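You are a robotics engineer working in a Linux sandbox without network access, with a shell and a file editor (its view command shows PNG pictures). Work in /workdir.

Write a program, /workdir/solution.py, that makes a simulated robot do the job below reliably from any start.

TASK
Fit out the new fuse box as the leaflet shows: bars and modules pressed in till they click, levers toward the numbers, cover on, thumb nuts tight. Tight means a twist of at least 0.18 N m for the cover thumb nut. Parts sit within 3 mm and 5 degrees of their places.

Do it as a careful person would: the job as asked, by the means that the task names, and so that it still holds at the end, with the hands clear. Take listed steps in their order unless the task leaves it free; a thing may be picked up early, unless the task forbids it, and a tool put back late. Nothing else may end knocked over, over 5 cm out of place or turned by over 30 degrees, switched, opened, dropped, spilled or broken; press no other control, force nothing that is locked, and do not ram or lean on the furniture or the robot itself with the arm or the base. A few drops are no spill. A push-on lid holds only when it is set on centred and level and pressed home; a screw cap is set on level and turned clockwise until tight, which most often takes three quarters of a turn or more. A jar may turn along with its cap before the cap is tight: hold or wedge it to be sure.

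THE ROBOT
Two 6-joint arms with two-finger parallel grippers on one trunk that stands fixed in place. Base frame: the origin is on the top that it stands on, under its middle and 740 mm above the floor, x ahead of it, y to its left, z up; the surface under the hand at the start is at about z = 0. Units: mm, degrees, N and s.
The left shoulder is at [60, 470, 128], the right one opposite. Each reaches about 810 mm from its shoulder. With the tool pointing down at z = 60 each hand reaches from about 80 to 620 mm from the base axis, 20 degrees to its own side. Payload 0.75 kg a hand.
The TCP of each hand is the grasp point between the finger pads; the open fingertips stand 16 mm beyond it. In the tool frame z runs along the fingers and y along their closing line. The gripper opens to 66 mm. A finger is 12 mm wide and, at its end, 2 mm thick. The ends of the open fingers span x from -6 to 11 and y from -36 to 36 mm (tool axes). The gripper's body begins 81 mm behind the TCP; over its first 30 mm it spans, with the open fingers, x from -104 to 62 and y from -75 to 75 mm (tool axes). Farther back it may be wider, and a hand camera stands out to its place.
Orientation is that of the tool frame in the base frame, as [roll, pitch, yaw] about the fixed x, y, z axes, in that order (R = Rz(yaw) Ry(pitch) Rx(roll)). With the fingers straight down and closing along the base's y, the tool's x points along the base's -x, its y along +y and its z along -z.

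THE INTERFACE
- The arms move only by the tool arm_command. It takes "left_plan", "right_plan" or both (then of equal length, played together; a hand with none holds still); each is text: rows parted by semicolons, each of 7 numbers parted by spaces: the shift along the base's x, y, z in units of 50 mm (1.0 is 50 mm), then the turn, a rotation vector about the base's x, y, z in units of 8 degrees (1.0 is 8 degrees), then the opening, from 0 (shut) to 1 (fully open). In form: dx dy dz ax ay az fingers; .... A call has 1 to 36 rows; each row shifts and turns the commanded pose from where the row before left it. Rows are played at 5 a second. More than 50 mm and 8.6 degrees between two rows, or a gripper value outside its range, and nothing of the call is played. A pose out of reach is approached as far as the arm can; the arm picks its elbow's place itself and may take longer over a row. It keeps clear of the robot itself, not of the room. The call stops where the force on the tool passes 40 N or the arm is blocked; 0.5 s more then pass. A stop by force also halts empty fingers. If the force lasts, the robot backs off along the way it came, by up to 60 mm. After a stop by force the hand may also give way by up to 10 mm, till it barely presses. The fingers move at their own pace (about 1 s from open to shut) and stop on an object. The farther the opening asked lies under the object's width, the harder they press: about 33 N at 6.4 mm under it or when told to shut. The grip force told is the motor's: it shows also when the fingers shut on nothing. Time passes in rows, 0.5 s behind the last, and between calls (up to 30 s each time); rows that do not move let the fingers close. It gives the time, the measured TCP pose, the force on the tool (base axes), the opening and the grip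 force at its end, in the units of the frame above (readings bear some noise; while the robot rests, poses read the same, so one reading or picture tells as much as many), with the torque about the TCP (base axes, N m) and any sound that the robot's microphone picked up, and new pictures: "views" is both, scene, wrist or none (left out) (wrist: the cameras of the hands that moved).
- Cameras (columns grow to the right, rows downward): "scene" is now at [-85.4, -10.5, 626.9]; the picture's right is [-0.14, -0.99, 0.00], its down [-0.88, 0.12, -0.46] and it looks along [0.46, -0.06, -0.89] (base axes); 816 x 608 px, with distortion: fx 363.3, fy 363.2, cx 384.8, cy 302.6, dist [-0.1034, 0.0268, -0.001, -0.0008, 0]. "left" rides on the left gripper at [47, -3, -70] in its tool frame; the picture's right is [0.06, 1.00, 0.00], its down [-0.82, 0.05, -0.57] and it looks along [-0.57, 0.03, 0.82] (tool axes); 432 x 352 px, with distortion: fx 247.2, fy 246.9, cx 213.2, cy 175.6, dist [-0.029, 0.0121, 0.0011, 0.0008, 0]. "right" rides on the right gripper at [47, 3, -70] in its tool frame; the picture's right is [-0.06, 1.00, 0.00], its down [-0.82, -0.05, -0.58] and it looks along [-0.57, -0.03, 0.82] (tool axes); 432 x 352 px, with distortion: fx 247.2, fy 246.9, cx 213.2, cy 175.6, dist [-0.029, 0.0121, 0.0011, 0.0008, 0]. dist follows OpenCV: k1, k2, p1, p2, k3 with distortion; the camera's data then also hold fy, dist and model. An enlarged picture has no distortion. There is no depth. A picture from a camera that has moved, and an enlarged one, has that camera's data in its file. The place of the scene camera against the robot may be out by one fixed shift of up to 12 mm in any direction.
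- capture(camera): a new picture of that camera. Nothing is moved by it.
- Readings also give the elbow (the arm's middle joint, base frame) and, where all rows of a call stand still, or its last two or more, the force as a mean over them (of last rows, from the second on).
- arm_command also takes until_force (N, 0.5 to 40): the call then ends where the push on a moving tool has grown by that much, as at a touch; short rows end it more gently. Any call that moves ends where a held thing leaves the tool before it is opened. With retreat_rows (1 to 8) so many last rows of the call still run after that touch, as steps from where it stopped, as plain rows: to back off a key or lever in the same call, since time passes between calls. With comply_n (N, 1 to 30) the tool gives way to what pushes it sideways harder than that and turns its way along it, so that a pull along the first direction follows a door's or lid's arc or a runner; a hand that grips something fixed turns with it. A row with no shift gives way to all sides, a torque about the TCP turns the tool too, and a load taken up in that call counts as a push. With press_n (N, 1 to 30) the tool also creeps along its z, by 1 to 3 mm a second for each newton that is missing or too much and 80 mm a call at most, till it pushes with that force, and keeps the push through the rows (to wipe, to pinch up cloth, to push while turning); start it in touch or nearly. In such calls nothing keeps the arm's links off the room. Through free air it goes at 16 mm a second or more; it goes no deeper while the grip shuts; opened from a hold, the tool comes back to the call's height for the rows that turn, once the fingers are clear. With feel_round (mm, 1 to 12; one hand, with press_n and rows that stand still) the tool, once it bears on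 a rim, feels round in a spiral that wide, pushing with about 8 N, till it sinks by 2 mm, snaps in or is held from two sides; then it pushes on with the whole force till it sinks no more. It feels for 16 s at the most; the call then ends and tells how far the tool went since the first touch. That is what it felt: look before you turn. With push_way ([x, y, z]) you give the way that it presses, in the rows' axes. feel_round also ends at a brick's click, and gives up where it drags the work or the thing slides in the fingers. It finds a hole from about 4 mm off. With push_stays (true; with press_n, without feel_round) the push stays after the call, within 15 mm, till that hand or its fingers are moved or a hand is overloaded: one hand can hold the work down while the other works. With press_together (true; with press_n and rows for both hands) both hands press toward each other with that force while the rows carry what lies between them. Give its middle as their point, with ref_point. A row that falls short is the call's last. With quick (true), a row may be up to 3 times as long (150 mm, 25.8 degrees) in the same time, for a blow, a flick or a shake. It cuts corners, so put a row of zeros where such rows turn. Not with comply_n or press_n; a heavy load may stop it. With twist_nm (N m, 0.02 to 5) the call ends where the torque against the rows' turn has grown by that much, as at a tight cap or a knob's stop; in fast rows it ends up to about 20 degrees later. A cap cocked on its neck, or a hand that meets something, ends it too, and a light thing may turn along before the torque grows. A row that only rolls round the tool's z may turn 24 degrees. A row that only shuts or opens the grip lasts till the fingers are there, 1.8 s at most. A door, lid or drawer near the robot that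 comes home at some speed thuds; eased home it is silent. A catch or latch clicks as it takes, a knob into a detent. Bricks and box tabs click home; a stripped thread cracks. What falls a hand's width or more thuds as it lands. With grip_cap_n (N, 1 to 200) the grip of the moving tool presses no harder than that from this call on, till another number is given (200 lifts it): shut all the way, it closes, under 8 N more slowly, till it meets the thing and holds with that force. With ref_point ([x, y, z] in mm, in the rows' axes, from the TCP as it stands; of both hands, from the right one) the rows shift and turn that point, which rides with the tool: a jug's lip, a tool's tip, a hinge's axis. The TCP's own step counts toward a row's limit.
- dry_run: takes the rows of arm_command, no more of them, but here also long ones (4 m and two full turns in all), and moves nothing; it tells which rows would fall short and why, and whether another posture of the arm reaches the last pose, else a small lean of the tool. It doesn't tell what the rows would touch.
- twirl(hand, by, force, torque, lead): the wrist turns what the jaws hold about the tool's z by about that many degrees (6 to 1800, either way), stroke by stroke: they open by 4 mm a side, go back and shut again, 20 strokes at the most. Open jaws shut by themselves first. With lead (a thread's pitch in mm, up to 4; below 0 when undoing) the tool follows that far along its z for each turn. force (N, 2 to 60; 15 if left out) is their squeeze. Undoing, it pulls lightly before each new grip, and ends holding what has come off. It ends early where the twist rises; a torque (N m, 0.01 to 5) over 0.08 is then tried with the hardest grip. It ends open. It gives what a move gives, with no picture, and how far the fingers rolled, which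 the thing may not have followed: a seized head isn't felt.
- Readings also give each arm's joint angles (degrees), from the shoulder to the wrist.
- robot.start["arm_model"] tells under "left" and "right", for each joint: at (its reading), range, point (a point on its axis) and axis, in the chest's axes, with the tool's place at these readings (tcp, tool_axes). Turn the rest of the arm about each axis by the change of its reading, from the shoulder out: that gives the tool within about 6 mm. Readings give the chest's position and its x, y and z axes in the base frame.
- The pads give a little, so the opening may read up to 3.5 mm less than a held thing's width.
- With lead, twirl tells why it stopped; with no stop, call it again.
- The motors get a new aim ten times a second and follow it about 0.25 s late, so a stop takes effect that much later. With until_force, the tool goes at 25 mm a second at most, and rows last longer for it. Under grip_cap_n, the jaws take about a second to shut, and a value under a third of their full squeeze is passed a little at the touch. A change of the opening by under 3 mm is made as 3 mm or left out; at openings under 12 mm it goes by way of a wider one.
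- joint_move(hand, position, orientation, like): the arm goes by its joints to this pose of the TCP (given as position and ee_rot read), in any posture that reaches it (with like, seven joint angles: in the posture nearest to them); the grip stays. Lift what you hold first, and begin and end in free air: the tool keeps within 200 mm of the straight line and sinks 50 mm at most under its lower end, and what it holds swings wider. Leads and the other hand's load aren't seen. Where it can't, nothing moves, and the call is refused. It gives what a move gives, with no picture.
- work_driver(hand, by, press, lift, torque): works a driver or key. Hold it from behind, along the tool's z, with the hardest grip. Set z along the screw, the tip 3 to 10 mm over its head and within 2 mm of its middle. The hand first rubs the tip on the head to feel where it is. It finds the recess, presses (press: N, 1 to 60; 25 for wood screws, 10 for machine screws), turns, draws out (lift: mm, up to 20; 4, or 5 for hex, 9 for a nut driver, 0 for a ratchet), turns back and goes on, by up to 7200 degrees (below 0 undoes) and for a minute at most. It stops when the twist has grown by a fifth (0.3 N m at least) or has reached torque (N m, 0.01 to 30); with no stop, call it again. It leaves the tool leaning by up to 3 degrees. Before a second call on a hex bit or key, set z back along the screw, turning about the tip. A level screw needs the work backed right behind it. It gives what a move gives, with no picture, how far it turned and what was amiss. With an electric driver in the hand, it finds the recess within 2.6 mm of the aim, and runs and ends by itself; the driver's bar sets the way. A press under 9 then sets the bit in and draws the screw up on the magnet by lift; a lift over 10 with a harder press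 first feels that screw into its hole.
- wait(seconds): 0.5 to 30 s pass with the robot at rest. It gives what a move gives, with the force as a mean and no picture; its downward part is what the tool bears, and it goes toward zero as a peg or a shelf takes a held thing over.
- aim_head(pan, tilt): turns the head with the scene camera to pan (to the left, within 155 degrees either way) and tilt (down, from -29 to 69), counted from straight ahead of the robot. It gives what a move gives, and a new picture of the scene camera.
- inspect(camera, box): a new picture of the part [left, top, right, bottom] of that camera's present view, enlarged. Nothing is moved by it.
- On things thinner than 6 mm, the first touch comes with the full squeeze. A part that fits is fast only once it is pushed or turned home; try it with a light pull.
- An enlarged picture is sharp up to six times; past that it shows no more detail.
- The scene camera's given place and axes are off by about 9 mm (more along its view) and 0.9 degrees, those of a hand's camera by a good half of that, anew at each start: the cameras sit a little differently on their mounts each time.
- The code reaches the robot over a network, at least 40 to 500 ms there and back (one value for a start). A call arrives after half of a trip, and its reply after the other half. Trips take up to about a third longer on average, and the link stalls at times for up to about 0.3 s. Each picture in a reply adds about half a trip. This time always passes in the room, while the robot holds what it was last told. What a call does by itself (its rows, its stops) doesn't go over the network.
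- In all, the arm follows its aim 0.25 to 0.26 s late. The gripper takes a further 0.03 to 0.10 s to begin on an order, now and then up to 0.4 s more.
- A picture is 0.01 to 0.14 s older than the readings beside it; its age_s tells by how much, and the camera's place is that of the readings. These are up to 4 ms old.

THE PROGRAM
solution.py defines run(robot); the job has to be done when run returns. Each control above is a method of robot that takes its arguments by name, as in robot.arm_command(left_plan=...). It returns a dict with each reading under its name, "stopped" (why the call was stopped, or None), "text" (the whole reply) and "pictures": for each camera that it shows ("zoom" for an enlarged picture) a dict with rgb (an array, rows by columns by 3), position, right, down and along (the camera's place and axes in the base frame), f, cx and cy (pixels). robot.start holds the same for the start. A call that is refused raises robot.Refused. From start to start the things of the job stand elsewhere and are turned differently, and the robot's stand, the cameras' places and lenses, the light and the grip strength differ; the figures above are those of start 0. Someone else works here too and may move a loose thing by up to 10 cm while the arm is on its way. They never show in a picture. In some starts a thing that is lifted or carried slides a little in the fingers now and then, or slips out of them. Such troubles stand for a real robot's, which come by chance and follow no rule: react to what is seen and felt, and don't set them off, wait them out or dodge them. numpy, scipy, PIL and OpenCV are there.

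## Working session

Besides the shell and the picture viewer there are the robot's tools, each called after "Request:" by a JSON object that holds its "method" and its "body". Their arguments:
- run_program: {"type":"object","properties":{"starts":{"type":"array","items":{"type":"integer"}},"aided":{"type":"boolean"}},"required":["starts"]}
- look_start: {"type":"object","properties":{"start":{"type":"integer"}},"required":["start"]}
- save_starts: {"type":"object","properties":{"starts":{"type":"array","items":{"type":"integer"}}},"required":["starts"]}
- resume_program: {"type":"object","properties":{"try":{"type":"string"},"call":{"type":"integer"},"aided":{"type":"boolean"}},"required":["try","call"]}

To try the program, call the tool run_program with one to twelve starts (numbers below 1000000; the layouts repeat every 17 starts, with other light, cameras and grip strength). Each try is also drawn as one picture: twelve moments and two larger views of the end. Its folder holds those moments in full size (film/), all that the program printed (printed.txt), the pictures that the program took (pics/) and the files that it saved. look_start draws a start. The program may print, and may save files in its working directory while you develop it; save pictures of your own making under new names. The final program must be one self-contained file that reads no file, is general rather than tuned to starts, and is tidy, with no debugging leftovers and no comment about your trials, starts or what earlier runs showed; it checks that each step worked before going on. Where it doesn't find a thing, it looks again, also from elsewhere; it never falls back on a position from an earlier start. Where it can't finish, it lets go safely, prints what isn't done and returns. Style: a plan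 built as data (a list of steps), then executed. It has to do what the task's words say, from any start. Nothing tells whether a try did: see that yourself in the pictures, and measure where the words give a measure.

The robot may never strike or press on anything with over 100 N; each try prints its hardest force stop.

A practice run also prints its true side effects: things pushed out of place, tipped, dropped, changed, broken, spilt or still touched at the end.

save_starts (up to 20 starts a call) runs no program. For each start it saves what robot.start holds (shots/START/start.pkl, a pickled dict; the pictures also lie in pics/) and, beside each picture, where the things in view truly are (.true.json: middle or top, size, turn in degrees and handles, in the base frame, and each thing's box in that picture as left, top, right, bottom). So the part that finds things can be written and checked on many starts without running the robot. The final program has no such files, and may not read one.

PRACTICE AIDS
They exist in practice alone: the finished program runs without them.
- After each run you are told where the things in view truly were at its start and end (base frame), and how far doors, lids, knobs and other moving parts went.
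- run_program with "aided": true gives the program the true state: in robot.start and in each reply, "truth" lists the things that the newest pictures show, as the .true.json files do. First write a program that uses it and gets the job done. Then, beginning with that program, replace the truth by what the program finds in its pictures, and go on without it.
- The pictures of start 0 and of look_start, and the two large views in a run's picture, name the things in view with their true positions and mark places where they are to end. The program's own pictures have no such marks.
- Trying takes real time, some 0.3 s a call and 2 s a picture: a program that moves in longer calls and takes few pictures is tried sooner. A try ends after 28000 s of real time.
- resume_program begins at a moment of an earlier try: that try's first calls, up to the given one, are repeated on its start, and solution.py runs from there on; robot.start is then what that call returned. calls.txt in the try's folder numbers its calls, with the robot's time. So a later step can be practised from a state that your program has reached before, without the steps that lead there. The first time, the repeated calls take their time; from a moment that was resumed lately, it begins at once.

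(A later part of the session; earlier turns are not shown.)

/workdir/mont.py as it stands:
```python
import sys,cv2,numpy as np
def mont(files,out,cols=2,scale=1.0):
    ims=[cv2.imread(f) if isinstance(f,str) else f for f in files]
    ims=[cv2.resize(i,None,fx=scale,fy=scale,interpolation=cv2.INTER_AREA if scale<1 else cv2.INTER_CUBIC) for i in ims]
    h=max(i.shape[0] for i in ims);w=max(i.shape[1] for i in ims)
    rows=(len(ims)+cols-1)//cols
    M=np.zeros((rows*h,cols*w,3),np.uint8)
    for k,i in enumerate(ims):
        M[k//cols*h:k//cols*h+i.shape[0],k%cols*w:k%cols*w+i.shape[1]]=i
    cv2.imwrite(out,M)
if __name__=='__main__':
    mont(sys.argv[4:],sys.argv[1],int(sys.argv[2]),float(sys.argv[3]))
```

```bash
cd /workdir; cat runs/004*/printed.txt
```

```text
/workdir/runs/004_start4 True 2 3.13.15 (main, Aug  5 2026, 12:25:43) [GCC 15.3.0]
start 0.0 [303.6, -345.1, 274.1] [-179.7, -0.7, -179.8] [0.4, -0.6, 0.3] [27.1, -15.2, 0.0, 97.4, 0.1, 98.5, 26.9] 66.1 None
zero 0.8 [303.6, -345.1, 274.1] [-179.7, -0.7, -179.8] [0.1, 0.3, -0.4] [27.1, -15.2, 0.0, 97.4, 0.1, 98.5, 26.9] 66.1 None
time_s: 0.8
left_position: [396.5, 471.0, 267.5]
left_ee_rot: [179.9, -0.8, 179.9]
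left_force: [1.9, -0.7, 1.0]
left_mean force: [1.03, -0.22, 1.31]
left_moment: [0.04, 0.09, -0.01]
left_gripper_width: 66.1
left_finger_force: 0.1
left_joint angles: [-0.1, -3.4, 0.0, 86.5, -0.1, 97.7, -0.2]
left_elbow: [102.1, 469.9, 431.1]
right_position: [303.6, -345.1, 274.1]
right_ee_rot: [-179.7, -0.7, -179.8]
right_force: [0.1, 0.3, -0.4]
right_mean force: [0.09, -0.28, -0.4]
right_moment: [0.04, -0.02, -0.01]
right_gripper_width: 66.1
right_finger_force: 0.0
right_joint angles: [27.1, -15.2, 0.0, 97.4, 0.1, 98.5, 26.9]
right_elbow: [41.0, -479.9, 432.9]
right joints allow a turn about the tool's z of: [140.0, -200.0]
chest position: [0.0, 0.1, 127.9]
chest axes: [[1.0, 0.0, 0.0], [0.0, 1.0, 0.0], [0.0, 0.0, 1.0]]
head pan, tilt: [-26.6, 60.0]
zero 1.6 [303.5, -345.1, 274.1] [-179.7, -0.7, -179.8] [0.4, 0.2, -0.2] [27.1, -15.2, 0.0, 97.4, 0.1, 98.5, 26.9] 66.1 None
zero 2.4 [303.5, -345.1, 274.1] [-179.7, -0.7, -179.8] [-0.4, 0.3, -0.6] [27.1, -15.2, 0.0, 97.4, 0.1, 98.6, 26.9] 66.1 None
x+1 3.2 [303.5, -345.1, 274.1] [-179.7, -0.7, -179.8] [-0.9, -1.5, -1.1] [27.1, -15.2, 0.0, 97.4, 0.1, 98.6, 26.9] 66.1 None
x+1 4.0 [303.7, -345.1, 273.9] [-179.7, -0.7, -179.8] [-1.2, -0.6, -1.6] [27.1, -15.1, 0.0, 97.4, 0.1, 98.6, 26.9] 66.1 None
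x+1 4.8 [304.7, -344.8, 273.2] [-179.6, -0.9, -179.8] [-2.5, -1.6, -1.9] [27.1, -14.9, 0.0, 97.3, 0.1, 98.6, 26.9] 66.1 None
x+1 5.6 [305.4, -345.1, 273.5] [-179.6, -0.8, -179.8] [-2.0, -1.3, -1.5] [27.0, -14.8, 0.0, 97.1, 0.1, 98.6, 26.7] 66.1 None
x-1 6.4 [305.7, -345.2, 273.7] [-179.7, -0.8, -179.8] [-1.0, -0.8, -1.8] [26.9, -14.8, 0.0, 97.1, 0.1, 98.6, 26.7] 66.1 None
x-1 7.2 [305.7, -345.2, 273.8] [-179.7, -0.8, -179.8] [-0.3, -0.3, -0.7] [26.9, -14.8, 0.0, 97.1, 0.1, 98.6, 26.7] 66.1 None
x-1 7.9 [305.6, -345.2, 273.8] [-179.6, -0.8, -179.9] [0.8, 1.1, -0.2] [26.9, -14.8, 0.0, 97.1, 0.0, 98.6, 26.8] 66.1 None
x-1 8.7 [305.6, -345.2, 273.8] [-179.6, -0.8, -179.9] [1.1, 0.4, 1.1] [26.9, -14.8, 0.0, 97.1, 0.0, 98.6, 26.8] 66.1 None
x-1 9.5 [305.2, -345.2, 273.3] [-179.6, -0.9, -179.9] [2.9, 0.6, 1.4] [27.0, -14.8, 0.0, 97.2, 0.0, 98.6, 26.8] 66.1 None
x-1 10.3 [304.2, -344.2, 273.1] [-179.6, -0.9, -179.9] [2.9, 0.5, 1.7] [27.2, -14.8, 0.0, 97.2, 0.0, 98.6, 27.0] 66.1 None
y+1 11.1 [303.9, -344.0, 273.1] [-179.6, -0.9, -179.8] [2.2, 0.6, 0.8] [27.3, -14.8, 0.0, 97.2, 0.0, 98.6, 27.1] 66.1 None
y+1 11.9 [303.7, -343.2, 272.9] [-179.6, -0.9, -179.8] [0.8, 0.5, 0.3] [27.5, -14.8, 0.0, 97.3, 0.0, 98.6, 27.3] 66.1 None
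y+1 12.7 [303.0, -341.9, 273.0] [-179.5, -0.9, -179.8] [1.4, 1.3, 0.4] [27.8, -14.8, 0.0, 97.3, 0.0, 98.6, 27.6] 66.1 None
y+1 13.5 [302.8, -341.5, 273.0] [-179.5, -0.9, -179.8] [1.6, -0.3, 0.3] [27.9, -14.8, 0.0, 97.3, 0.0, 98.6, 27.6] 66.1 None
y+1 14.3 [302.0, -340.9, 273.1] [-179.5, -0.9, -179.9] [-0.6, -0.3, 0.1] [28.1, -14.8, 0.0, 97.3, 0.0, 98.6, 27.9] 66.1 None
y+1 15.1 [301.6, -340.1, 273.1] [-179.5, -0.9, -179.9] [-0.2, 0.1, 0.0] [28.2, -14.8, 0.0, 97.3, 0.0, 98.6, 28.1] 66.1 None
z+1 15.9 [301.6, -340.1, 273.2] [-179.5, -0.9, -179.9] [-0.4, 0.7, -0.6] [28.2, -14.9, 0.0, 97.3, 0.0, 98.6, 28.1] 66.1 None
z+1 16.7 [301.1, -339.9, 273.4] [-179.5, -1.0, -179.9] [-0.1, -1.3, -1.7] [28.4, -14.9, 0.0, 97.2, 0.0, 98.8, 28.2] 66.1 None
z+1 17.5 [301.1, -339.7, 274.4] [-179.5, -1.0, -179.9] [-1.5, -0.5, -1.6] [28.4, -14.9, 0.0, 97.1, 0.0, 99.0, 28.2] 66.1 None
z+1 18.3 [301.3, -339.6, 276.0] [-179.5, -0.9, -179.9] [-1.3, -0.1, -1.2] [28.4, -14.9, 0.0, 96.7, 0.0, 99.1, 28.2] 66.1 None
z+1 19.1 [301.3, -339.7, 277.3] [-179.6, -0.8, -179.9] [-2.1, -1.0, -2.3] [28.4, -14.9, 0.0, 96.4, 0.0, 99.4, 28.2] 66.1 None
z+1 19.8 [301.1, -339.8, 279.1] [-179.6, -0.8, -179.9] [-1.4, -0.7, -2.1] [28.4, -14.9, 0.0, 96.1, 0.0, 99.6, 28.2] 66.1 None
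z-1 20.6 [301.2, -339.8, 279.3] [-179.6, -0.8, -179.9] [-1.4, -0.3, -1.9] [28.4, -14.8, 0.0, 96.1, 0.0, 99.7, 28.2] 66.1 None
z-1 21.4 [301.4, -339.7, 279.3] [-179.6, -0.7, -179.9] [0.0, -0.4, -0.3] [28.4, -14.8, 0.0, 96.1, 0.0, 99.6, 28.2] 66.1 None
z-1 22.2 [302.0, -339.5, 279.1] [-179.7, -0.5, -179.9] [0.5, 0.8, 1.4] [28.4, -14.8, 0.0, 96.1, 0.0, 99.4, 28.2] 66.1 None
z-1 23.0 [302.0, -339.4, 277.6] [-179.6, -0.7, -179.9] [0.2, 0.5, 0.4] [28.4, -14.8, 0.0, 96.4, 0.0, 99.2, 28.2] 66.1 None
z-1 23.8 [302.3, -339.2, 277.4] [-179.7, -0.6, -179.9] [0.6, -0.1, 0.9] [28.4, -14.8, 0.0, 96.4, 0.0, 99.1, 28.2] 66.1 None
z-1 24.6 [302.1, -339.2, 275.5] [-179.6, -0.6, -179.9] [0.2, 0.6, 1.4] [28.4, -14.8, 0.0, 96.8, 0.0, 98.9, 28.2] 66.1 None
z-1 25.4 [302.1, -339.3, 274.1] [-179.6, -0.7, -179.9] [0.4, 0.0, 2.9] [28.4, -14.8, 0.0, 97.1, 0.0, 98.6, 28.2] 66.1 None
z-1 26.2 [302.0, -339.3, 273.1] [-179.6, -0.7, -179.9] [1.3, 0.5, 1.4] [28.4, -14.8, 0.0, 97.3, 0.0, 98.4, 28.2] 66.1 None
wait 28.8 [301.9, -339.3, 272.8] [-179.6, -0.7, -179.9] [0.8, 1.1, 1.3] [28.4, -14.9, 0.0, 97.3, 0.0, 98.4, 28.2] 66.1 None
19.43460750579834
y+150 30.0 [301.8, -190.1, 270.1] [-179.3, -0.6, -179.7] [-1.7, -1.9, -2.1] [49.2, 3.3, 0.0, 78.0, 0.0, 99.7, 48.8] 66.1 None
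wait 32.5 [302.7, -189.1, 270.9] [-179.4, -0.5, -179.7] [-1.8, -2.1, -2.8] [49.2, 3.5, 0.0, 77.5, 0.0, 99.8, 48.8] 66.1 None
z-100 33.5 [302.8, -188.4, 175.9] [-179.4, -0.5, -179.6] [0.8, 1.1, 1.0] [49.2, 3.6, 0.0, 95.6, 0.0, 81.6, 48.8] 66.1 None
wait 36.1 [302.8, -188.6, 174.5] [-179.4, -0.5, -179.7] [0.1, -0.3, 1.7] [49.2, 3.7, 0.0, 95.8, 0.0, 81.3, 48.8] 66.1 None
z+50 36.9 [302.6, -190.1, 212.6] [-178.5, -1.3, -179.8] [1.3, -0.4, -0.4] [49.1, 3.5, 0.0, 88.7, 0.0, 89.8, 48.8] 66.1 None
time_s: 36.9
left_position: [396.3, 470.8, 266.9]
left_ee_rot: [179.9, -0.8, 179.9]
left_force: [-0.3, -0.2, -0.2]
left_moment: [0.0, 0.02, 0.01]
left_gripper_width: 66.1
left_finger_force: 0.2
left_joint angles: [-0.1, -3.5, 0.0, 86.7, -0.1, 97.6, -0.2]
left_elbow: [101.0, 469.9, 431.1]
right_position: [302.6, -190.1, 212.6]
right_ee_rot: [-178.5, -1.3, -179.8]
right_force: [1.3, -0.4, -0.4]
right_moment: [0.06, -0.03, 0.01]
right_gripper_width: 66.1
right_finger_force: 0.1
right_joint angles: [49.1, 3.5, 0.0, 88.7, 0.0, 89.8, 48.8]
right_elbow: [111.2, -411.1, 424.0]
right joints allow a turn about the tool's z of: [120.0, -220.0]
chest position: [0.0, 0.1, 127.9]
chest axes: [[1.0, 0.0, 0.0], [0.0, 1.0, 0.0], [0.0, 0.0, 1.0]]
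head pan, tilt: [-26.6, 60.0]
25.764300107955933
1.97 times; it has an f, cx and cy of its own (349, 432, 3)
0.97 times; it has an f, cx and cy of its own (349, 432, 3) 240.5
0.98 times; it has an f, cx and cy of its own (349, 432, 3) 243.1
26.918105840682983
{'stopped': None, 'text': 'right hand would fall short: row 1 (row 1: the arm is stretched; short by 210.0 mm and 0.0 degrees; no clear posture reaches the last pose from here)', 'right hand would fall short': 'row 1 (row 1: the arm is stretched; short by 210.0 mm and 0.0 degrees; no clear posture reaches the last pose from here)', 'pictures': {}}
jm 38.4 [300.0, -198.5, 236.9] [-178.5, -1.3, -179.8] [1.2, 1.2, -1.2] [48.5, 1.9, 0.0, 86.1, 0.0, 94.0, 48.3] 66.1 None
time_s: 38.4
left_position: [396.3, 470.9, 266.9]
left_ee_rot: [179.9, -0.8, 179.9]
left_force: [-0.5, -0.3, 0.8]
left_moment: [0.0, -0.01, 0.01]
left_gripper_width: 66.1
left_finger_force: 0.0
left_joint angles: [-0.1, -3.5, 0.0, 86.7, -0.1, 97.6, -0.2]
left_elbow: [101.0, 469.9, 431.1]
right_position: [300.0, -198.5, 236.9]
right_ee_rot: [-178.5, -1.3, -179.8]
right_force: [1.2, 1.2, -1.2]
right_moment: [0.06, -0.02, -0.05]
right_gripper_width: 66.1
right_finger_force: 0.0
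right_joint angles: [48.5, 1.9, 0.0, 86.1, 0.0, 94.0, 48.3]
right_elbow: [105.7, -417.9, 426.0]
chest position: [0.0, 0.1, 127.9]
chest axes: [[1.0, 0.0, 0.0], [0.0, 1.0, 0.0], [0.0, 0.0, 1.0]]
head pan, tilt: [-26.6, 60.0]
zero 39.2 [300.0, -198.4, 237.7] [-178.5, -1.3, -179.8] [0.9, 1.3, -0.9] [48.5, 1.9, 0.0, 85.9, 0.0, 94.2, 48.3] 66.1 None
time_s: 40.3
left_position: [396.3, 470.9, 267.0]
left_ee_rot: [179.9, -0.8, 179.9]
left_force: [0.9, 0.5, 0.5]
left_moment: [-0.03, 0.03, -0.01]
left_gripper_width: 66.1
left_finger_force: 0.0
left_joint angles: [-0.1, -3.5, 0.0, 86.7, -0.1, 97.6, -0.2]
left_elbow: [101.0, 469.9, 431.1]
right_position: [300.0, -198.5, 238.0]
right_ee_rot: [-178.5, -1.2, -179.8]
right_force: [0.9, 1.6, -0.2]
right_moment: [0.03, -0.06, 0.05]
right_gripper_width: 66.1
right_finger_force: 0.1
right_joint angles: [48.5, 1.9, 0.0, 85.9, 0.0, 94.2, 48.3]
right_elbow: [105.7, -417.9, 426.0]
chest position: [0.0, 0.1, 127.9]
chest axes: [[1.0, 0.0, 0.0], [0.0, 1.0, 0.0], [0.0, 0.0, 1.0]]
head pan, tilt: [-20.0, 55.1] {'position': array([-79.1, -29.5, 637.1]), 'right': array([-0.3423, -0.9396,  0.    ]), 'down': array([-0.771 ,  0.2808, -0.5716]), 'along': array([ 0.5371, -0.1956, -0.8205]), 'f': 409.2, 'cx': 384.8, 'cy': 302.6, 'fy': 409.0, 'dist': array([-0.1034,  0.0268, -0.001 , -0.0008,  0.    ]), 'model': 'radial', 'age_s': 0.026, 'rgb': (608, 816, 3)}
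29.822224378585815
```

```bash
cd /workdir
cat > dev0.py <<'EOF'
import numpy as np, pickle
from scipy.spatial.transform import Rotation as Rot
def rot(rpy): return Rot.from_euler('xyz',rpy,degrees=True).as_matrix()
def pose(r,h): return np.array(r[h+'_position'],float), rot(r[h+'_ee_rot'])
DOWN=rot([180,0,180])
def Rz(a): return rot([0,0,a])
def Rx(a): return rot([a,0,0])
def Ry(a): return rot([0,a,0])
class Arm:
    def __init__(s,robot,h):
        s.robot=robot;s.h=h;s.r=robot.start;s.p,s.R=pose(s.r,h);s.g=min(1,s.r[h+'_gripper_width']/66)
    def rows(s,p,R,g=None,step=35,ang=7,hold=0):
        g=s.g if g is None else g
        dp=np.array(p,float)-s.p;dr=Rot.from_matrix(R@s.R.T).as_rotvec(degrees=True)
        n=int(max(1,np.ceil(np.linalg.norm(dp)/step),np.ceil(np.linalg.norm(dr)/ang)))
        s.p=np.array(p,float);s.R=R;s.g=g
        return [list(dp/n/50)+list(dr/n/8)+[g]]*n+[[0]*6+[g]]*hold
    def play(s,rows,**kw):
        for i in range(0,len(rows),36):
            s.r=s.robot.arm_command(**{s.h+'_plan':';'.join(' '.join('%.5f'%v for v in r) for r in rows[i:i+36])},**kw)
            if s.r['stopped']: print('stopped',s.r['stopped']);break
        return s.r
    def go(s,p,R,g=None,step=35,ang=7,hold=0,**kw): return s.play(s.rows(p,R,g,step,ang,hold),**kw)
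    def meas(s): return pose(s.r,s.h)
    def show(s,tag=''):
        p,R=s.meas()
        print(tag,s.r['time_s'],'pos',p,'err',np.round(p-s.p,1),np.round(Rot.from_matrix(R@s.R.T).as_rotvec(degrees=True),1),'F',s.r[s.h+'_force'],'w',s.r[s.h+'_gripper_width'],s.r['stopped'] or '')
def proj(pic,P):
    P=np.atleast_2d(P)-pic['position'];z=P@pic['along'];x=P@pic['right']/z;y=P@pic['down']/z
    if 'dist' in pic:
        k1,k2,p1,p2,_=pic['dist'];r2=x*x+y*y;k=1+k1*r2+k2*r2*r2
        x,y=x*k+2*p1*x*y+p2*(r2+2*x*x),y*k+p1*(r2+2*y*y)+2*p2*x*y
    return np.c_[x*pic['f']+pic['cx'],y*pic.get('fy',pic['f'])+pic['cy']]
def boxat(pic,P,half):
    u,v=proj(pic,P)[0];H,W=pic['rgb'].shape[:2];hv=half*H/W
    u=np.clip(u,half,W-half);v=np.clip(v,hv,H-hv)
    return [int(u-half),int(v-hv),int(u+half),int(v+hv)]
EOF
cat > solution.py <<'EOF'
import sys; sys.path.insert(0,'/workdir')
from dev0 import *
def run(robot):
    a=Arm(robot,'right'); sc=robot.start['pictures']['scene']; log=[]
    def snap(tag,half=110):
        p,R=a.meas()
        z=robot.inspect(camera='scene',box=boxat(sc,p-R[:,2]*70,half))['pictures']['zoom']
        w=robot.inspect(camera='right',box=[0,0,432,352])['pictures']['zoom']
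        log.append((tag,a.r,z,w)); a.show(tag)
    P=[230,-170,250]
    # tool horizontal-ish and down, several rolls
    for k,(R,g) in enumerate([(DOWN,1),(Rz(60)@DOWN,1),(Rz(60)@DOWN,0),(Rz(150)@DOWN,1),(Rz(-30)@DOWN,1),(Rz(-30)@DOWN,0.4)]):
        a.go(P,R,g,hold=4); snap('d%d'%k)
    a.go(P,DOWN,1)
    H=Rz(60)@Ry(-75)@DOWN
    for k,(roll,g) in enumerate([(0,1),(90,1),(90,0),(170,1),(170,0),(-90,1)]):
        if k==5: a.go([260,-20,300],H@Rz(0),g); 
        a.go([260,-20,300],H@Rz(roll),g,hold=4); snap('h%d'%k,150)
    pickle.dump(log,open('log.pkl','wb'))
EOF
```

```text
(no output)
```

Request:
{"method": "run_program", "body": {"starts": [4]}}

```text
start 4: the program ran to its end; ended at 35 s after 38 calls; force stops 0; side effects: none; picture: runs/005_start4/film.png
truly, at the start (base frame, mm): fuse box base middle [253.0, -214.0, 42.0], turned -86.0 degrees; fuse box cover middle [215.0, 108.0, 31.0], turned -99.0 degrees; neutral terminal bar middle [522.0, 136.0, 7.0], turned 110.0 degrees; earth terminal bar middle [402.0, 98.0, 7.0], turned 84.0 degrees; main switch middle [361.0, -425.0, 37.0], turned -93.0 degrees; earth leakage switch middle [404.0, -602.0, 18.0], turned 88.0 degrees; circuit breaker middle [367.0, -520.0, 37.0], turned -80.0 degrees; circuit breaker middle [216.0, -399.0, 37.0], turned -101.0 degrees; circuit breaker middle [275.0, -634.0, 37.0], turned -105.0 degrees; circuit breaker middle [266.0, -511.0, 37.0], turned -80.0 degrees; circuit breaker middle [163.0, -568.0, 37.0], turned -57.0 degrees; blank module middle [474.0, -482.0, 9.0], turned -16.0 degrees; cover thumb nut middle [390.0, 16.0, 9.0], turned 57.0 degrees; cover thumb nut middle [415.0, -124.0, 9.0], turned -88.0 degrees; wing nut middle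 [380.0, 400.0, 11.0], turned -78.0 degrees; wing nut middle [440.0, 370.0, 11.0], turned -70.0 degrees
truly, at the end (base frame, mm): fuse box base middle [253.0, -214.0, 42.0], turned -86.0 degrees; fuse box cover middle [215.0, 108.0, 31.0], turned -99.0 degrees; neutral terminal bar middle [522.0, 136.0, 7.0], turned 110.0 degrees; earth terminal bar middle [402.0, 98.0, 7.0], turned 84.0 degrees; main switch middle [361.0, -425.0, 37.0], turned -93.0 degrees; earth leakage switch middle [404.0, -602.0, 18.0], turned 88.0 degrees; circuit breaker middle [367.0, -520.0, 37.0], turned -80.0 degrees; circuit breaker middle [216.0, -399.0, 37.0], turned -101.0 degrees; circuit breaker middle [266.0, -511.0, 37.0], turned -80.0 degrees; circuit breaker middle [163.0, -568.0, 37.0], turned -57.0 degrees; blank module middle [474.0, -482.0, 9.0], turned -16.0 degrees; cover thumb nut middle [390.0, 16.0, 9.0], turned 57.0 degrees; cover thumb nut middle [415.0, -124.0, 9.0], turned -88.0 degrees; wing nut middle [380.0, 400.0, 11.0], turned -78.0 degrees; wing nut middle [440.0, 370.0, 11.0], turned -70.0 degrees; keeper bar middle [350.0, 600.0, 18.0], turned -90.0 degrees
d0 2.6 pos [ 227.8 -173.8  249.1] err [-2.2 -3.8 -0.9] [-0.5 -0.2 -0.1] F [-1.2, -1.8, -1.7] w 66.1 
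d1 6.1 pos [ 228.3 -170.8  248.3] err [-1.7 -0.8 -1.7] [-0.1  0.2 -0.2] F [-0.9, -0.8, -0.3] w 66.1 
d2 8.8 pos [ 228.4 -170.7  248.3] err [-1.6 -0.7 -1.7] [-0.   0.1 -0.2] F [0.2, 0.2, 0.2] w 0.0 
d3 13.0 pos [ 228.4 -170.1  248.8] err [-1.6 -0.1 -1.2] [-0.7  1.4 -0.2] F [-1.0, -1.6, -0.6] w 66.1 
d4 16.5 pos [ 228.4 -170.7  248.7] err [-1.6 -0.7 -1.3] [ -1.7  -1.1 -94.1] F [-0.3, -0.5, -0.6] w 66.1 
d5 18.9 pos [ 228.4 -170.7  248.6] err [-1.6 -0.7 -1.4] [ -1.7  -1.1 -94. ] F [-0.4, -0.6, -0.2] w 26.0 
h0 20.8 pos [ 227.3 -162.5  248.5] err [ -32.7 -142.5  -51.5] [-58.7 -92.4 141.9] F [1.4, 2.0, 0.3] w 66.1 
h1 21.9 pos [ 225.4 -161.3  248.2] err [ -34.6 -141.3  -51.8] [-19.1  81.3 -78. ] F [1.9, 1.6, 1.7] w 66.1 
h2 24.5 pos [ 225.2 -161.3  247.9] err [ -34.8 -141.3  -52.1] [-19.1  81.4 -78. ] F [0.9, 2.9, 0.6] w 0.0 
h3 25.6 pos [ 224.3 -160.7  248.2] err [ -35.7 -140.7  -51.8] [-58.3  48.4 -10. ] F [0.3, 1.8, 1.4] w 44.2 
h4 28.3 pos [ 224.4 -160.7  247.9] err [ -35.6 -140.7  -52.1] [-58.2  48.4 -10.1] F [0.4, 0.7, -0.6] w 0.0 
h5 34.7 pos [ 225.7 -159.   254.9] err [ -34.3 -139.   -45.1] [117.4  60.   18.7] F [0.7, 0.0, 0.6] w 66.1
```

```bash
cd /workdir; python3 -c "
import pickle,glob
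from mont import mont
L=pickle.load(open(glob.glob('runs/005*')[0]+'/log.pkl','rb'))
mont([l[2]['rgb'][:,:,::-1] for l in L[:6]],'view/a.png',3,0.7)
mont([l[2]['rgb'][:,:,::-1] for l in L[6:]],'view/b.png',3,0.7)
mont([l[3]['rgb'][:,:,::-1] for l in L[:6]],'view/c.png',3,1)
"
```

```text
(no output)
```

View /workdir/view/a.png

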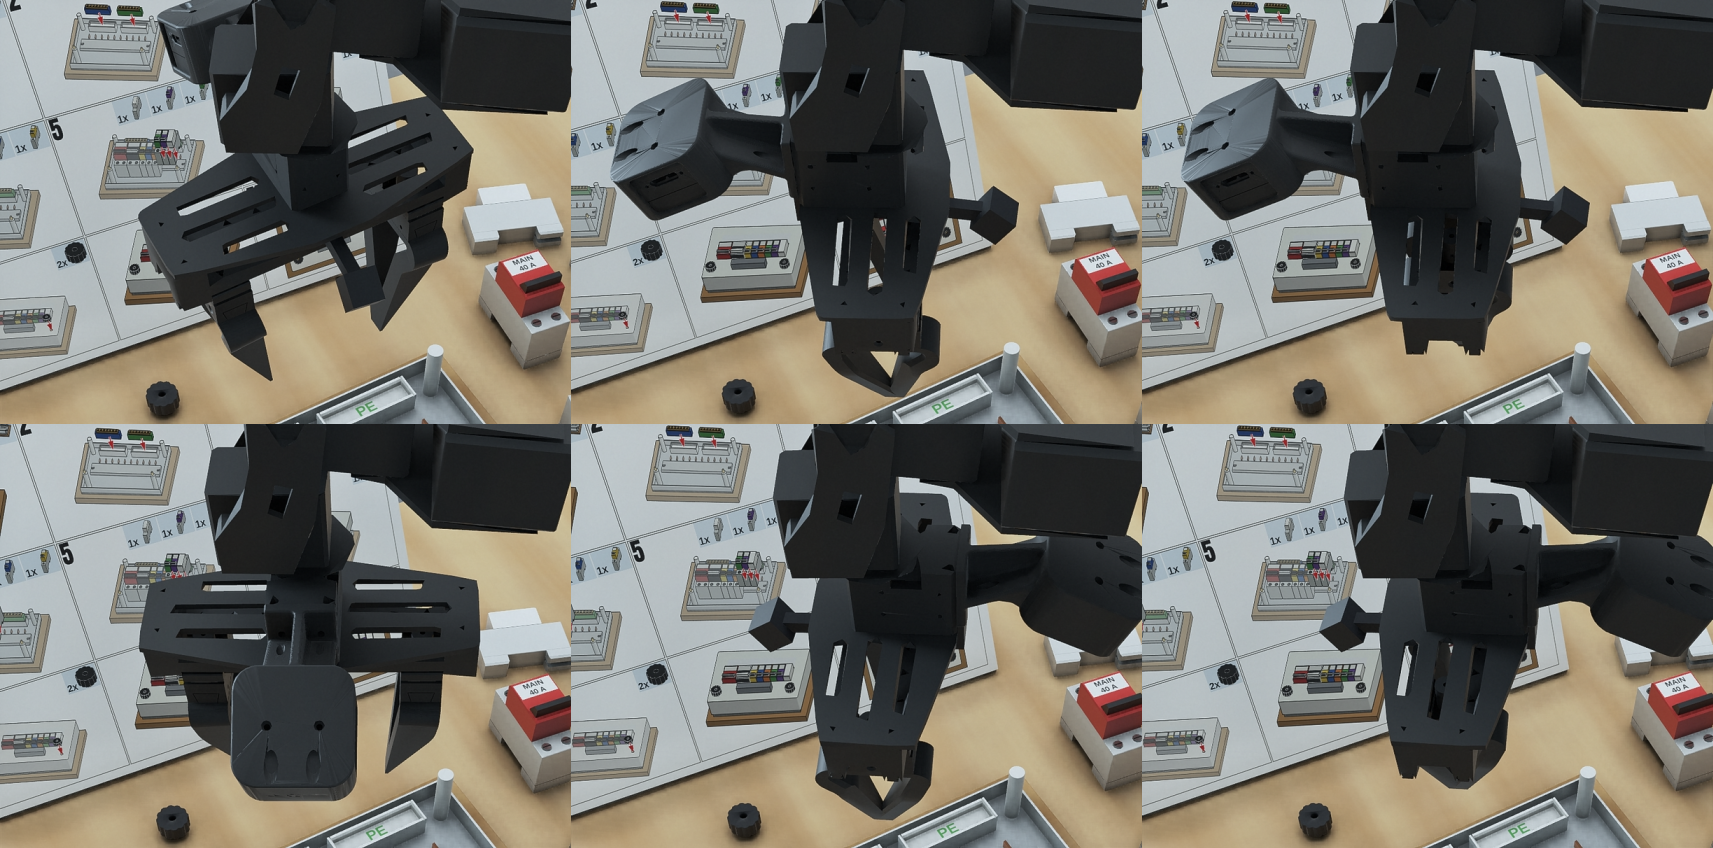

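View /workdir/view/b.png

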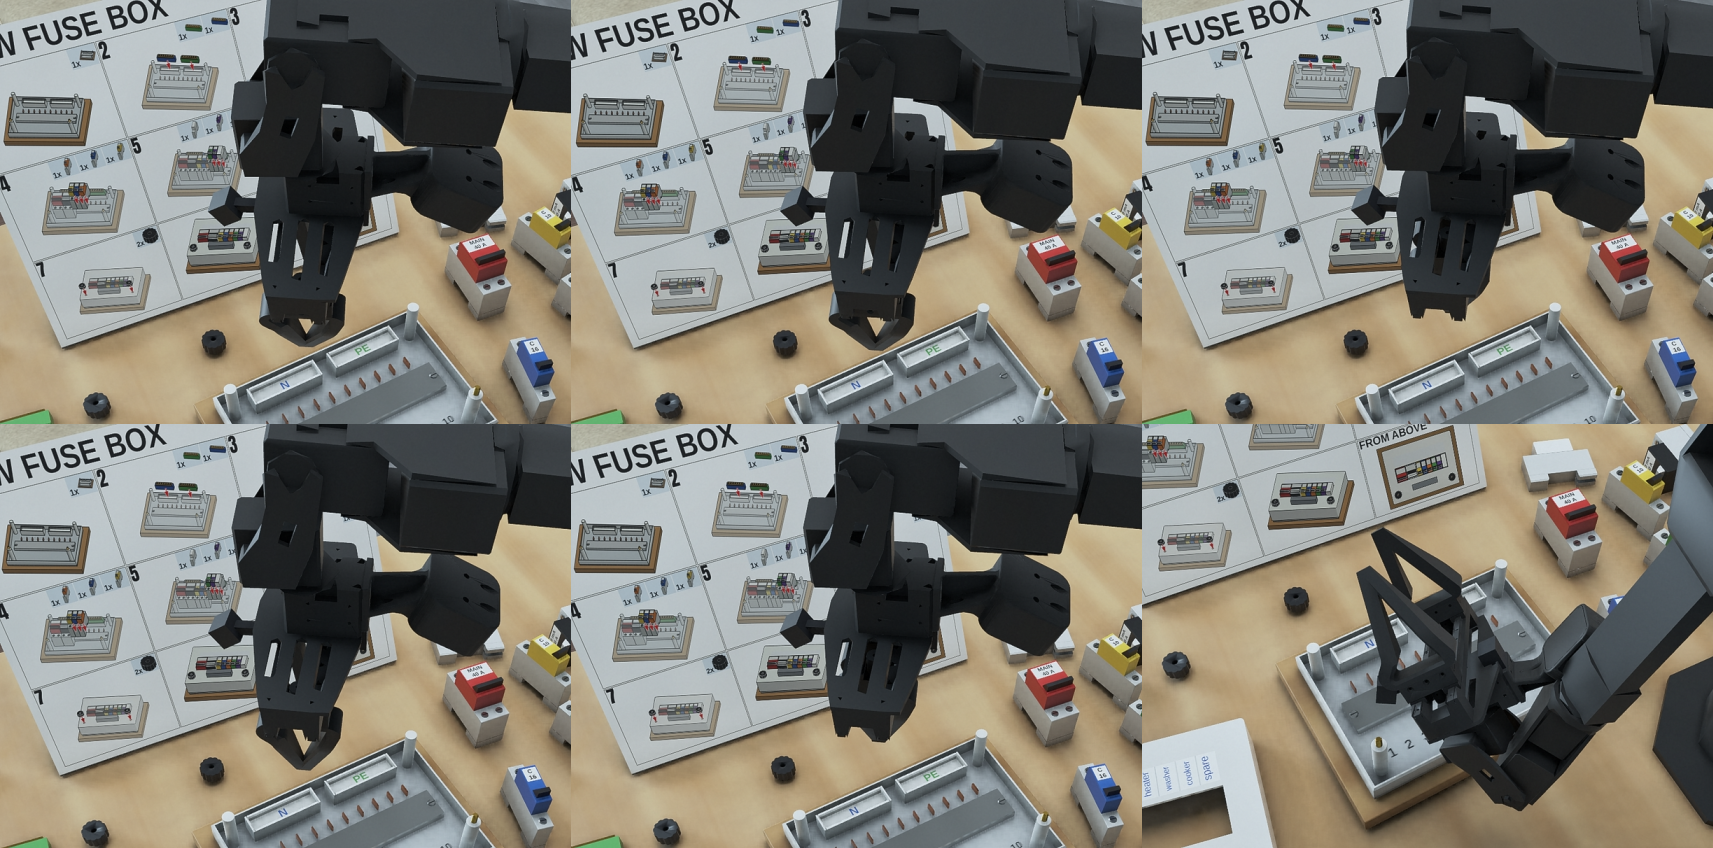

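View /workdir/view/c.png

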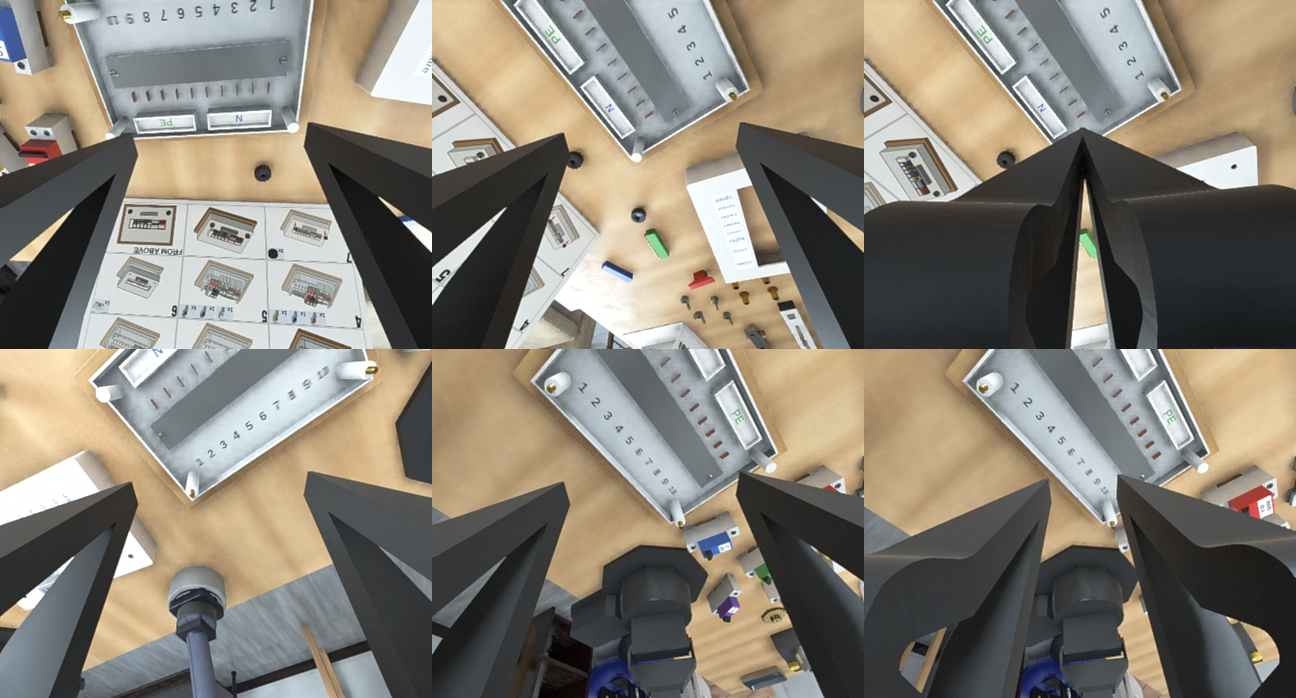

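```bash
cd /workdir; mkdir -p src; cat > src/a_geometry.py <<'EOF'
import itertools
import re

import cv2
import numpy as np
from scipy.optimize import least_squares
from scipy.spatial import ConvexHull
from scipy.spatial.transform import Rotation

# ---------------------------------------------------------------------------
# Poses: 4 x 4 matrices, in millimetres and degrees
# ---------------------------------------------------------------------------

UP = np.array([0.0, 0.0, 1.0])


def pose(position=(0, 0, 0), rotation=None):
    T = np.eye(4)
    T[:3, 3] = position
    if rotation is not None:
        T[:3, :3] = rotation
    return T


def shift(x=0.0, y=0.0, z=0.0):
    return pose((x, y, z))


def turn(axis, degrees):
    """A turn about axis 0, 1 or 2."""
    c, s = np.cos(np.radians(degrees)), np.sin(np.radians(degrees))
    i, j = (axis + 1) % 3, (axis + 2) % 3
    T = np.eye(4)
    T[i, i], T[i, j], T[j, i], T[j, j] = c, -s, s, c
    return T


def inverse(T):
    return pose(-T[:3, :3].T @ T[:3, 3], T[:3, :3].T)


def apply(T, points):
    return np.asarray(points, float) @ T[:3, :3].T + T[:3, 3]


def from_vector(v):
    """The pose with shift v[:3] and rotation vector v[3:]."""
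    return pose(v[:3], cv2.Rodrigues(np.radians(np.asarray(v[3:], float)))[0])


def to_vector(T):
    return np.r_[T[:3, 3], Rotation.from_matrix(T[:3, :3]).as_rotvec(degrees=True)]


def difference(A, B):
    """The shift and the turn, in the outer axes, that take pose B to pose A."""
    return np.r_[A[:3, 3] - B[:3, 3], Rotation.from_matrix(A[:3, :3] @ B[:3, :3].T).as_rotvec(degrees=True)]


def moved(T, v):
    """Pose T after a shift and a turn about its own origin, both in the outer axes."""
    return pose(T[:3, 3] + v[:3], from_vector(v)[:3, :3] @ T[:3, :3])


def raised(T, height):
    return shift(z=height) @ T


def heading(T, axis=0):
    return np.degrees(np.arctan2(T[1, axis], T[0, axis]))


def wrap(degrees):
    return (degrees + 180.0) % 360.0 - 180.0


def size(v):
    return float(np.linalg.norm(v))


def unit(v):
    return v / (np.linalg.norm(v, axis=-1, keepdims=True) + 1e-12)


# ---------------------------------------------------------------------------
# Arm kinematics. Joints: waist, shoulder, elbow, forearm roll, wrist, hand roll
# ---------------------------------------------------------------------------

HANDS = ("left", "right")
SHOULDER = {"left": np.array([60.0, 470.0, 128.0]), "right": np.array([60.0, -470.0, 128.0])}
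UPPER_ARM, ELBOW_OFFSET, FOREARM, HAND_LENGTH = 300.0, 60.0, 300.0, 199.7
JOINT_LOW = np.array([-150.0, -75.0, 24.0, -115.0, 18.0, -166.0])
JOINT_HIGH = np.array([150.0, 66.0, 150.0, 115.0, 120.0, 166.0])


def joint_frames(hand, q):
    """Frames after each of the six joints, and the tool's."""
    steps = [pose(SHOULDER[hand]) @ turn(2, q[0]), turn(1, q[1]),
             shift(ELBOW_OFFSET, 0, UPPER_ARM) @ turn(1, q[2]), turn(2, q[3]),
             shift(z=FOREARM) @ turn(1, q[4]), turn(2, q[5]), shift(z=HAND_LENGTH)]
    return list(itertools.accumulate(steps, np.matmul))


def tool_pose(hand, q):
    return joint_frames(hand, q)[-1]


def joints_for(hand, T):
    """Joint angles for a tool pose, with the elbow up; None when it is too far."""
    wrist = T[:3, 3] - HAND_LENGTH * T[:3, 2] - SHOULDER[hand]
    upper, far = np.hypot(UPPER_ARM, ELBOW_OFFSET), size(wrist)
    if not 60.0 < far < upper + FOREARM:
        return None
    line = np.arctan2(np.hypot(wrist[0], wrist[1]), wrist[2])
    first = line - np.arccos((upper ** 2 + far ** 2 - FOREARM ** 2) / (2 * upper * far))
    second = line + np.arccos((FOREARM ** 2 + far ** 2 - upper ** 2) / (2 * FOREARM * far))
    waist, shoulder = np.arctan2(wrist[1], wrist[0]), first - np.arctan2(ELBOW_OFFSET, UPPER_ARM)
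    M = (turn(2, np.degrees(waist)) @ turn(1, np.degrees(second))).T @ T
    return np.degrees([waist, shoulder, second - shoulder, np.arctan2(M[1, 2], M[0, 2]),
                       np.arccos(np.clip(M[2, 2], -1, 1)), np.arctan2(M[2, 1], -M[2, 0])])


def joint_margin(q):
    """Degrees left to the nearest limit."""
    return -1e3 if q is None else float(np.minimum(q - JOINT_LOW, JOINT_HIGH - q).min())
EOF
cat > dev1.py <<'EOF'
exec(open('/workdir/src/a_geometry.py').read())
import pickle
def rd(r,h): return pose(r[h+'_position'],Rotation.from_euler('xyz',r[h+'_ee_rot'],degrees=True).as_matrix())
def rq(r,h):
    q=np.array(r[h+'_joint angles'])[[0,1,3,4,5,6]]
    return q*(np.array([-1,1,1,-1,1,-1]) if h=='left' else 1)
DOWN=turn(1,180)
def fmt(rows): return ';'.join(' '.join('%.5f'%v for v in r) for r in rows)
class Arm:
    def __init__(s,robot,h):
        s.robot=robot;s.h=h;s.r=robot.start;s.T=rd(s.r,h);s.g=min(1,s.r[h+'_gripper_width']/66)
    def torows(s,Ts,g=None,hold=0):
        g=s.g if g is None else g; s.g=g
        rows=[]
        for T in Ts:
            d=difference(T,s.T); s.T=T; rows.append(list(d[:3]/50)+list(d[3:]/8)+[g])
        return rows+[[0]*6+[g]]*hold
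    def jrows(s,T,g=None,hold=0,step=45,ang=8):
        q0=joints_for(s.h,s.T);q1=joints_for(s.h,T) if np.ndim(T)==2 else np.array(T,float)
        assert joint_margin(q1)>-5,q1
        for n in range(1,200):
            Ts=[tool_pose(s.h,q0+(q1-q0)*k/n) for k in range(n+1)]
            D=np.array([difference(a,b) for a,b in zip(Ts[1:],Ts)])
            if np.linalg.norm(D[:,:3],axis=1).max()<step and np.linalg.norm(D[:,3:],axis=1).max()<ang: break
        return s.torows(Ts[1:],g,hold)
    def lrows(s,T,g=None,hold=0,step=30,ang=7):
        d=difference(T,s.T);n=int(max(1,np.ceil(size(d[:3])/step),np.ceil(size(d[3:])/ang)))
        return s.torows([moved(s.T,d*k/n) for k in range(1,n+1)],g,hold)
    def play(s,rows,**kw):
        for i in range(0,len(rows),36):
            s.r=s.robot.arm_command(**{s.h+'_plan':fmt(rows[i:i+36])},**kw)
            if s.r['stopped']: print('stopped',s.r['stopped']);break
        return s.r
    def jgo(s,T,g=None,hold=0,**kw): return s.play(s.jrows(T,g,hold),**kw)
    def go(s,T,g=None,hold=0,step=30,**kw): return s.play(s.lrows(T,g,hold,step),**kw)
    def meas(s): return rd(s.r,s.h)
    def show(s,tag=''):
        T=s.meas()
        print(tag,s.r['time_s'],'pos',T[:3,3],'err',np.round(difference(T,s.T),1),'F',s.r[s.h+'_force'],'w',s.r[s.h+'_gripper_width'],s.r['stopped'] or '')
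from dev0 import proj,boxat
def both(robot,a,b,ra,rb):
    n=max(len(ra),len(rb));ra=ra+[[0]*6+[a.g]]*(n-len(ra));rb=rb+[[0]*6+[b.g]]*(n-len(rb))
    for i in range(0,n,36):
        a.r=b.r=robot.arm_command(**{a.h+'_plan':fmt(ra[i:i+36]),b.h+'_plan':fmt(rb[i:i+36])})
def park(robot,L,R):
    ra=L.lrows(raised(L.T,max(0,330-L.T[2,3])));rb=R.lrows(raised(R.T,max(0,330-R.T[2,3])))
    ra+=L.jrows([80,-15,80,0,105,0]);rb+=R.jrows([-80,-15,80,0,105,0])
    both(robot,L,R,ra,rb)
EOF
python3 -c "
from dev1 import *
for s in range(0,17,3):
    d=pickle.load(open(f'shots/{s}/start.pkl','rb'))
    for h in HANDS:
        print(np.round(difference(tool_pose(h,rq(d,h)),rd(d,h)),2),np.round(joints_for(h,rd(d,h))-rq(d,h),2), d['arm_model'][h]['point'][1], joints_for(h,raised(rd(d,h),330-rd(d,h)[2,3])).round())
print(tool_pose('right',[-80,-15,80,0,105,0]))
"
cat > solution.py <<'EOF'
import sys; sys.path.insert(0,'/workdir')
from dev1 import *
def run(robot):
    L=Arm(robot,'left');R=Arm(robot,'right')
    park(robot,L,R); L.show();R.show()
    r=robot.capture(camera='scene'); sc=r['pictures']['scene']; out={'scene':sc,'truth':r['truth'],'start':robot.start,'zoom':[]}
    r=robot.inspect(camera='scene',box=[0,0,816,608]); out['full']=r['pictures']['zoom']
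    for t in out['truth']:
        n=t['name']
        if n in('fuse box base','fuse box cover','fuse box leaflet') or 'switch' in n or 'module' in n or 'terminal' in n or 'thumb' in n or n=='circuit breaker':
            half={'fuse box base':110,'fuse box cover':105,'fuse box leaflet':150}.get(n,60)*sc['f']/420
            z=robot.inspect(camera='scene',box=boxat(sc,np.array(t['centre']),half))['pictures']['zoom']
            out['zoom'].append((t,z))
    pickle.dump(out,open('log.pkl','wb'))
EOF
```

```text
Traceback (most recent call last):
  File "<string>", line 6, in <module>
    print(np.round(difference(tool_pose(h,rq(d,h)),rd(d,h)),2),np.round(joints_for(h,rd(d,h))-rq(d,h),2), d['arm_model'][h]['point'][1], joints_for(h,raised(rd(d,h),330-rd(d,h)[2,3])).round())
                                                                                                                                         ^^^^^^^^^^^^^^^^^^^^^^^^^^^^^^^^^^^^^^^^^^^^^^^^^^^^
AttributeError: 'NoneType' object has no attribute 'round'
```

```bash
cd /workdir; python3 - <<'EOF'
s=open('dev1.py').read()
i=s.index('def park')
s=s[:i]+'''def park(robot,L,R):
    ra=L.jrows([joints_for('left',L.T)[0],-15,80,0,105,0]);rb=R.jrows([joints_for('right',R.T)[0],-15,80,0,105,0])
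    ra+=L.jrows([80,-15,80,0,105,0]);rb+=R.jrows([-80,-15,80,0,105,0])
    both(robot,L,R,ra,rb)
'''
open('dev1.py','w').write(s)
EOF
python3 -c "
from dev1 import *
for s in range(0,17,3):
    d=pickle.load(open(f'shots/{s}/start.pkl','rb'))
    for h in HANDS:
        print(np.round(difference(tool_pose(h,rq(d,h)),rd(d,h)),2),np.round(joints_for(h,rd(d,h))-rq(d,h),2), d['arm_model'][h]['point'][1])
print(tool_pose('right',[-80,-15,80,0,105,0]))
"
```

```text
[ 0.19 -0.43 -0.32  0.01  0.09  0.  ] [-0.02 -0.17  0.21  0.07 -0.1  -0.  ] [60.0, 470.0, 0.0]
[ 0.73  0.41  0.12  0.05 -0.06 -0.  ] [ 0.03 -0.1   0.16 -0.    0.03  0.02] [60.0, -470.0, 0.0]
[ 0.29 -0.26 -0.42 -0.01  0.08  0.  ] [-0.05 -0.23  0.35  0.09 -0.15 -0.01] [60.0, 470.0, 0.0]
[ 0.4   0.33  0.    0.03  0.03 -0.  ] [ 0.   -0.11  0.08 -0.04  0.01  0.  ] [60.0, -470.0, 0.0]
[ 0.5   0.45  0.08  0.   -0.    0.02] [-0.08 -0.1   0.13 -0.   -0.03 -0.05] [60.0, 470.0, 0.0]
[ 0.57  0.01  0.18  0.03  0.06 -0.02] [ 0.05 -0.15  0.19 -0.05 -0.09  0.02] [60.0, -470.0, 0.0]
[-0.03 -0.21 -0.04 -0.01 -0.04  0.  ] [ 0.03 -0.02  0.03 -0.04  0.02  0.02] [60.0, 470.0, 0.0]
[ 0.4   0.53 -0.31  0.03  0.09 -0.  ] [-0.01 -0.15  0.13 -0.07 -0.04 -0.02] [60.0, -470.0, 0.0]
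[-0.22 -0.53  0.51 -0.09  0.05 -0.1 ] [ 0.02 -0.05  0.17  0.09 -0.09 -0.06] [60.0, 470.0, 0.0]
[ 0.39  0.09  0.28  0.01 -0.05 -0.01] [ 0.02 -0.04  0.11  0.02 -0.02  0.01] [60.0, -470.0, 0.0]
[ 0.39 -0.1   0.08 -0.01  0.05  0.  ] [-0.05 -0.16  0.31  0.05 -0.16 -0.03] [60.0, 470.0, 0.0]
[ 0.22 -0.08  0.32  0.   -0.   -0.01] [ 0.01 -0.04  0.1  -0.   -0.07  0.01] [60.0, -470.0, 0.0]
[[-1.71010072e-01  9.84807753e-01  3.01536896e-02  1.09816139e+02]
 [ 9.69846310e-01  1.73648178e-01 -1.71010072e-01 -7.52521366e+02]
 [-1.73648178e-01  0.00000000e+00 -9.84807753e-01  3.63426261e+02]
 [ 0.00000000e+00  0.00000000e+00  0.00000000e+00  1.00000000e+00]]
```

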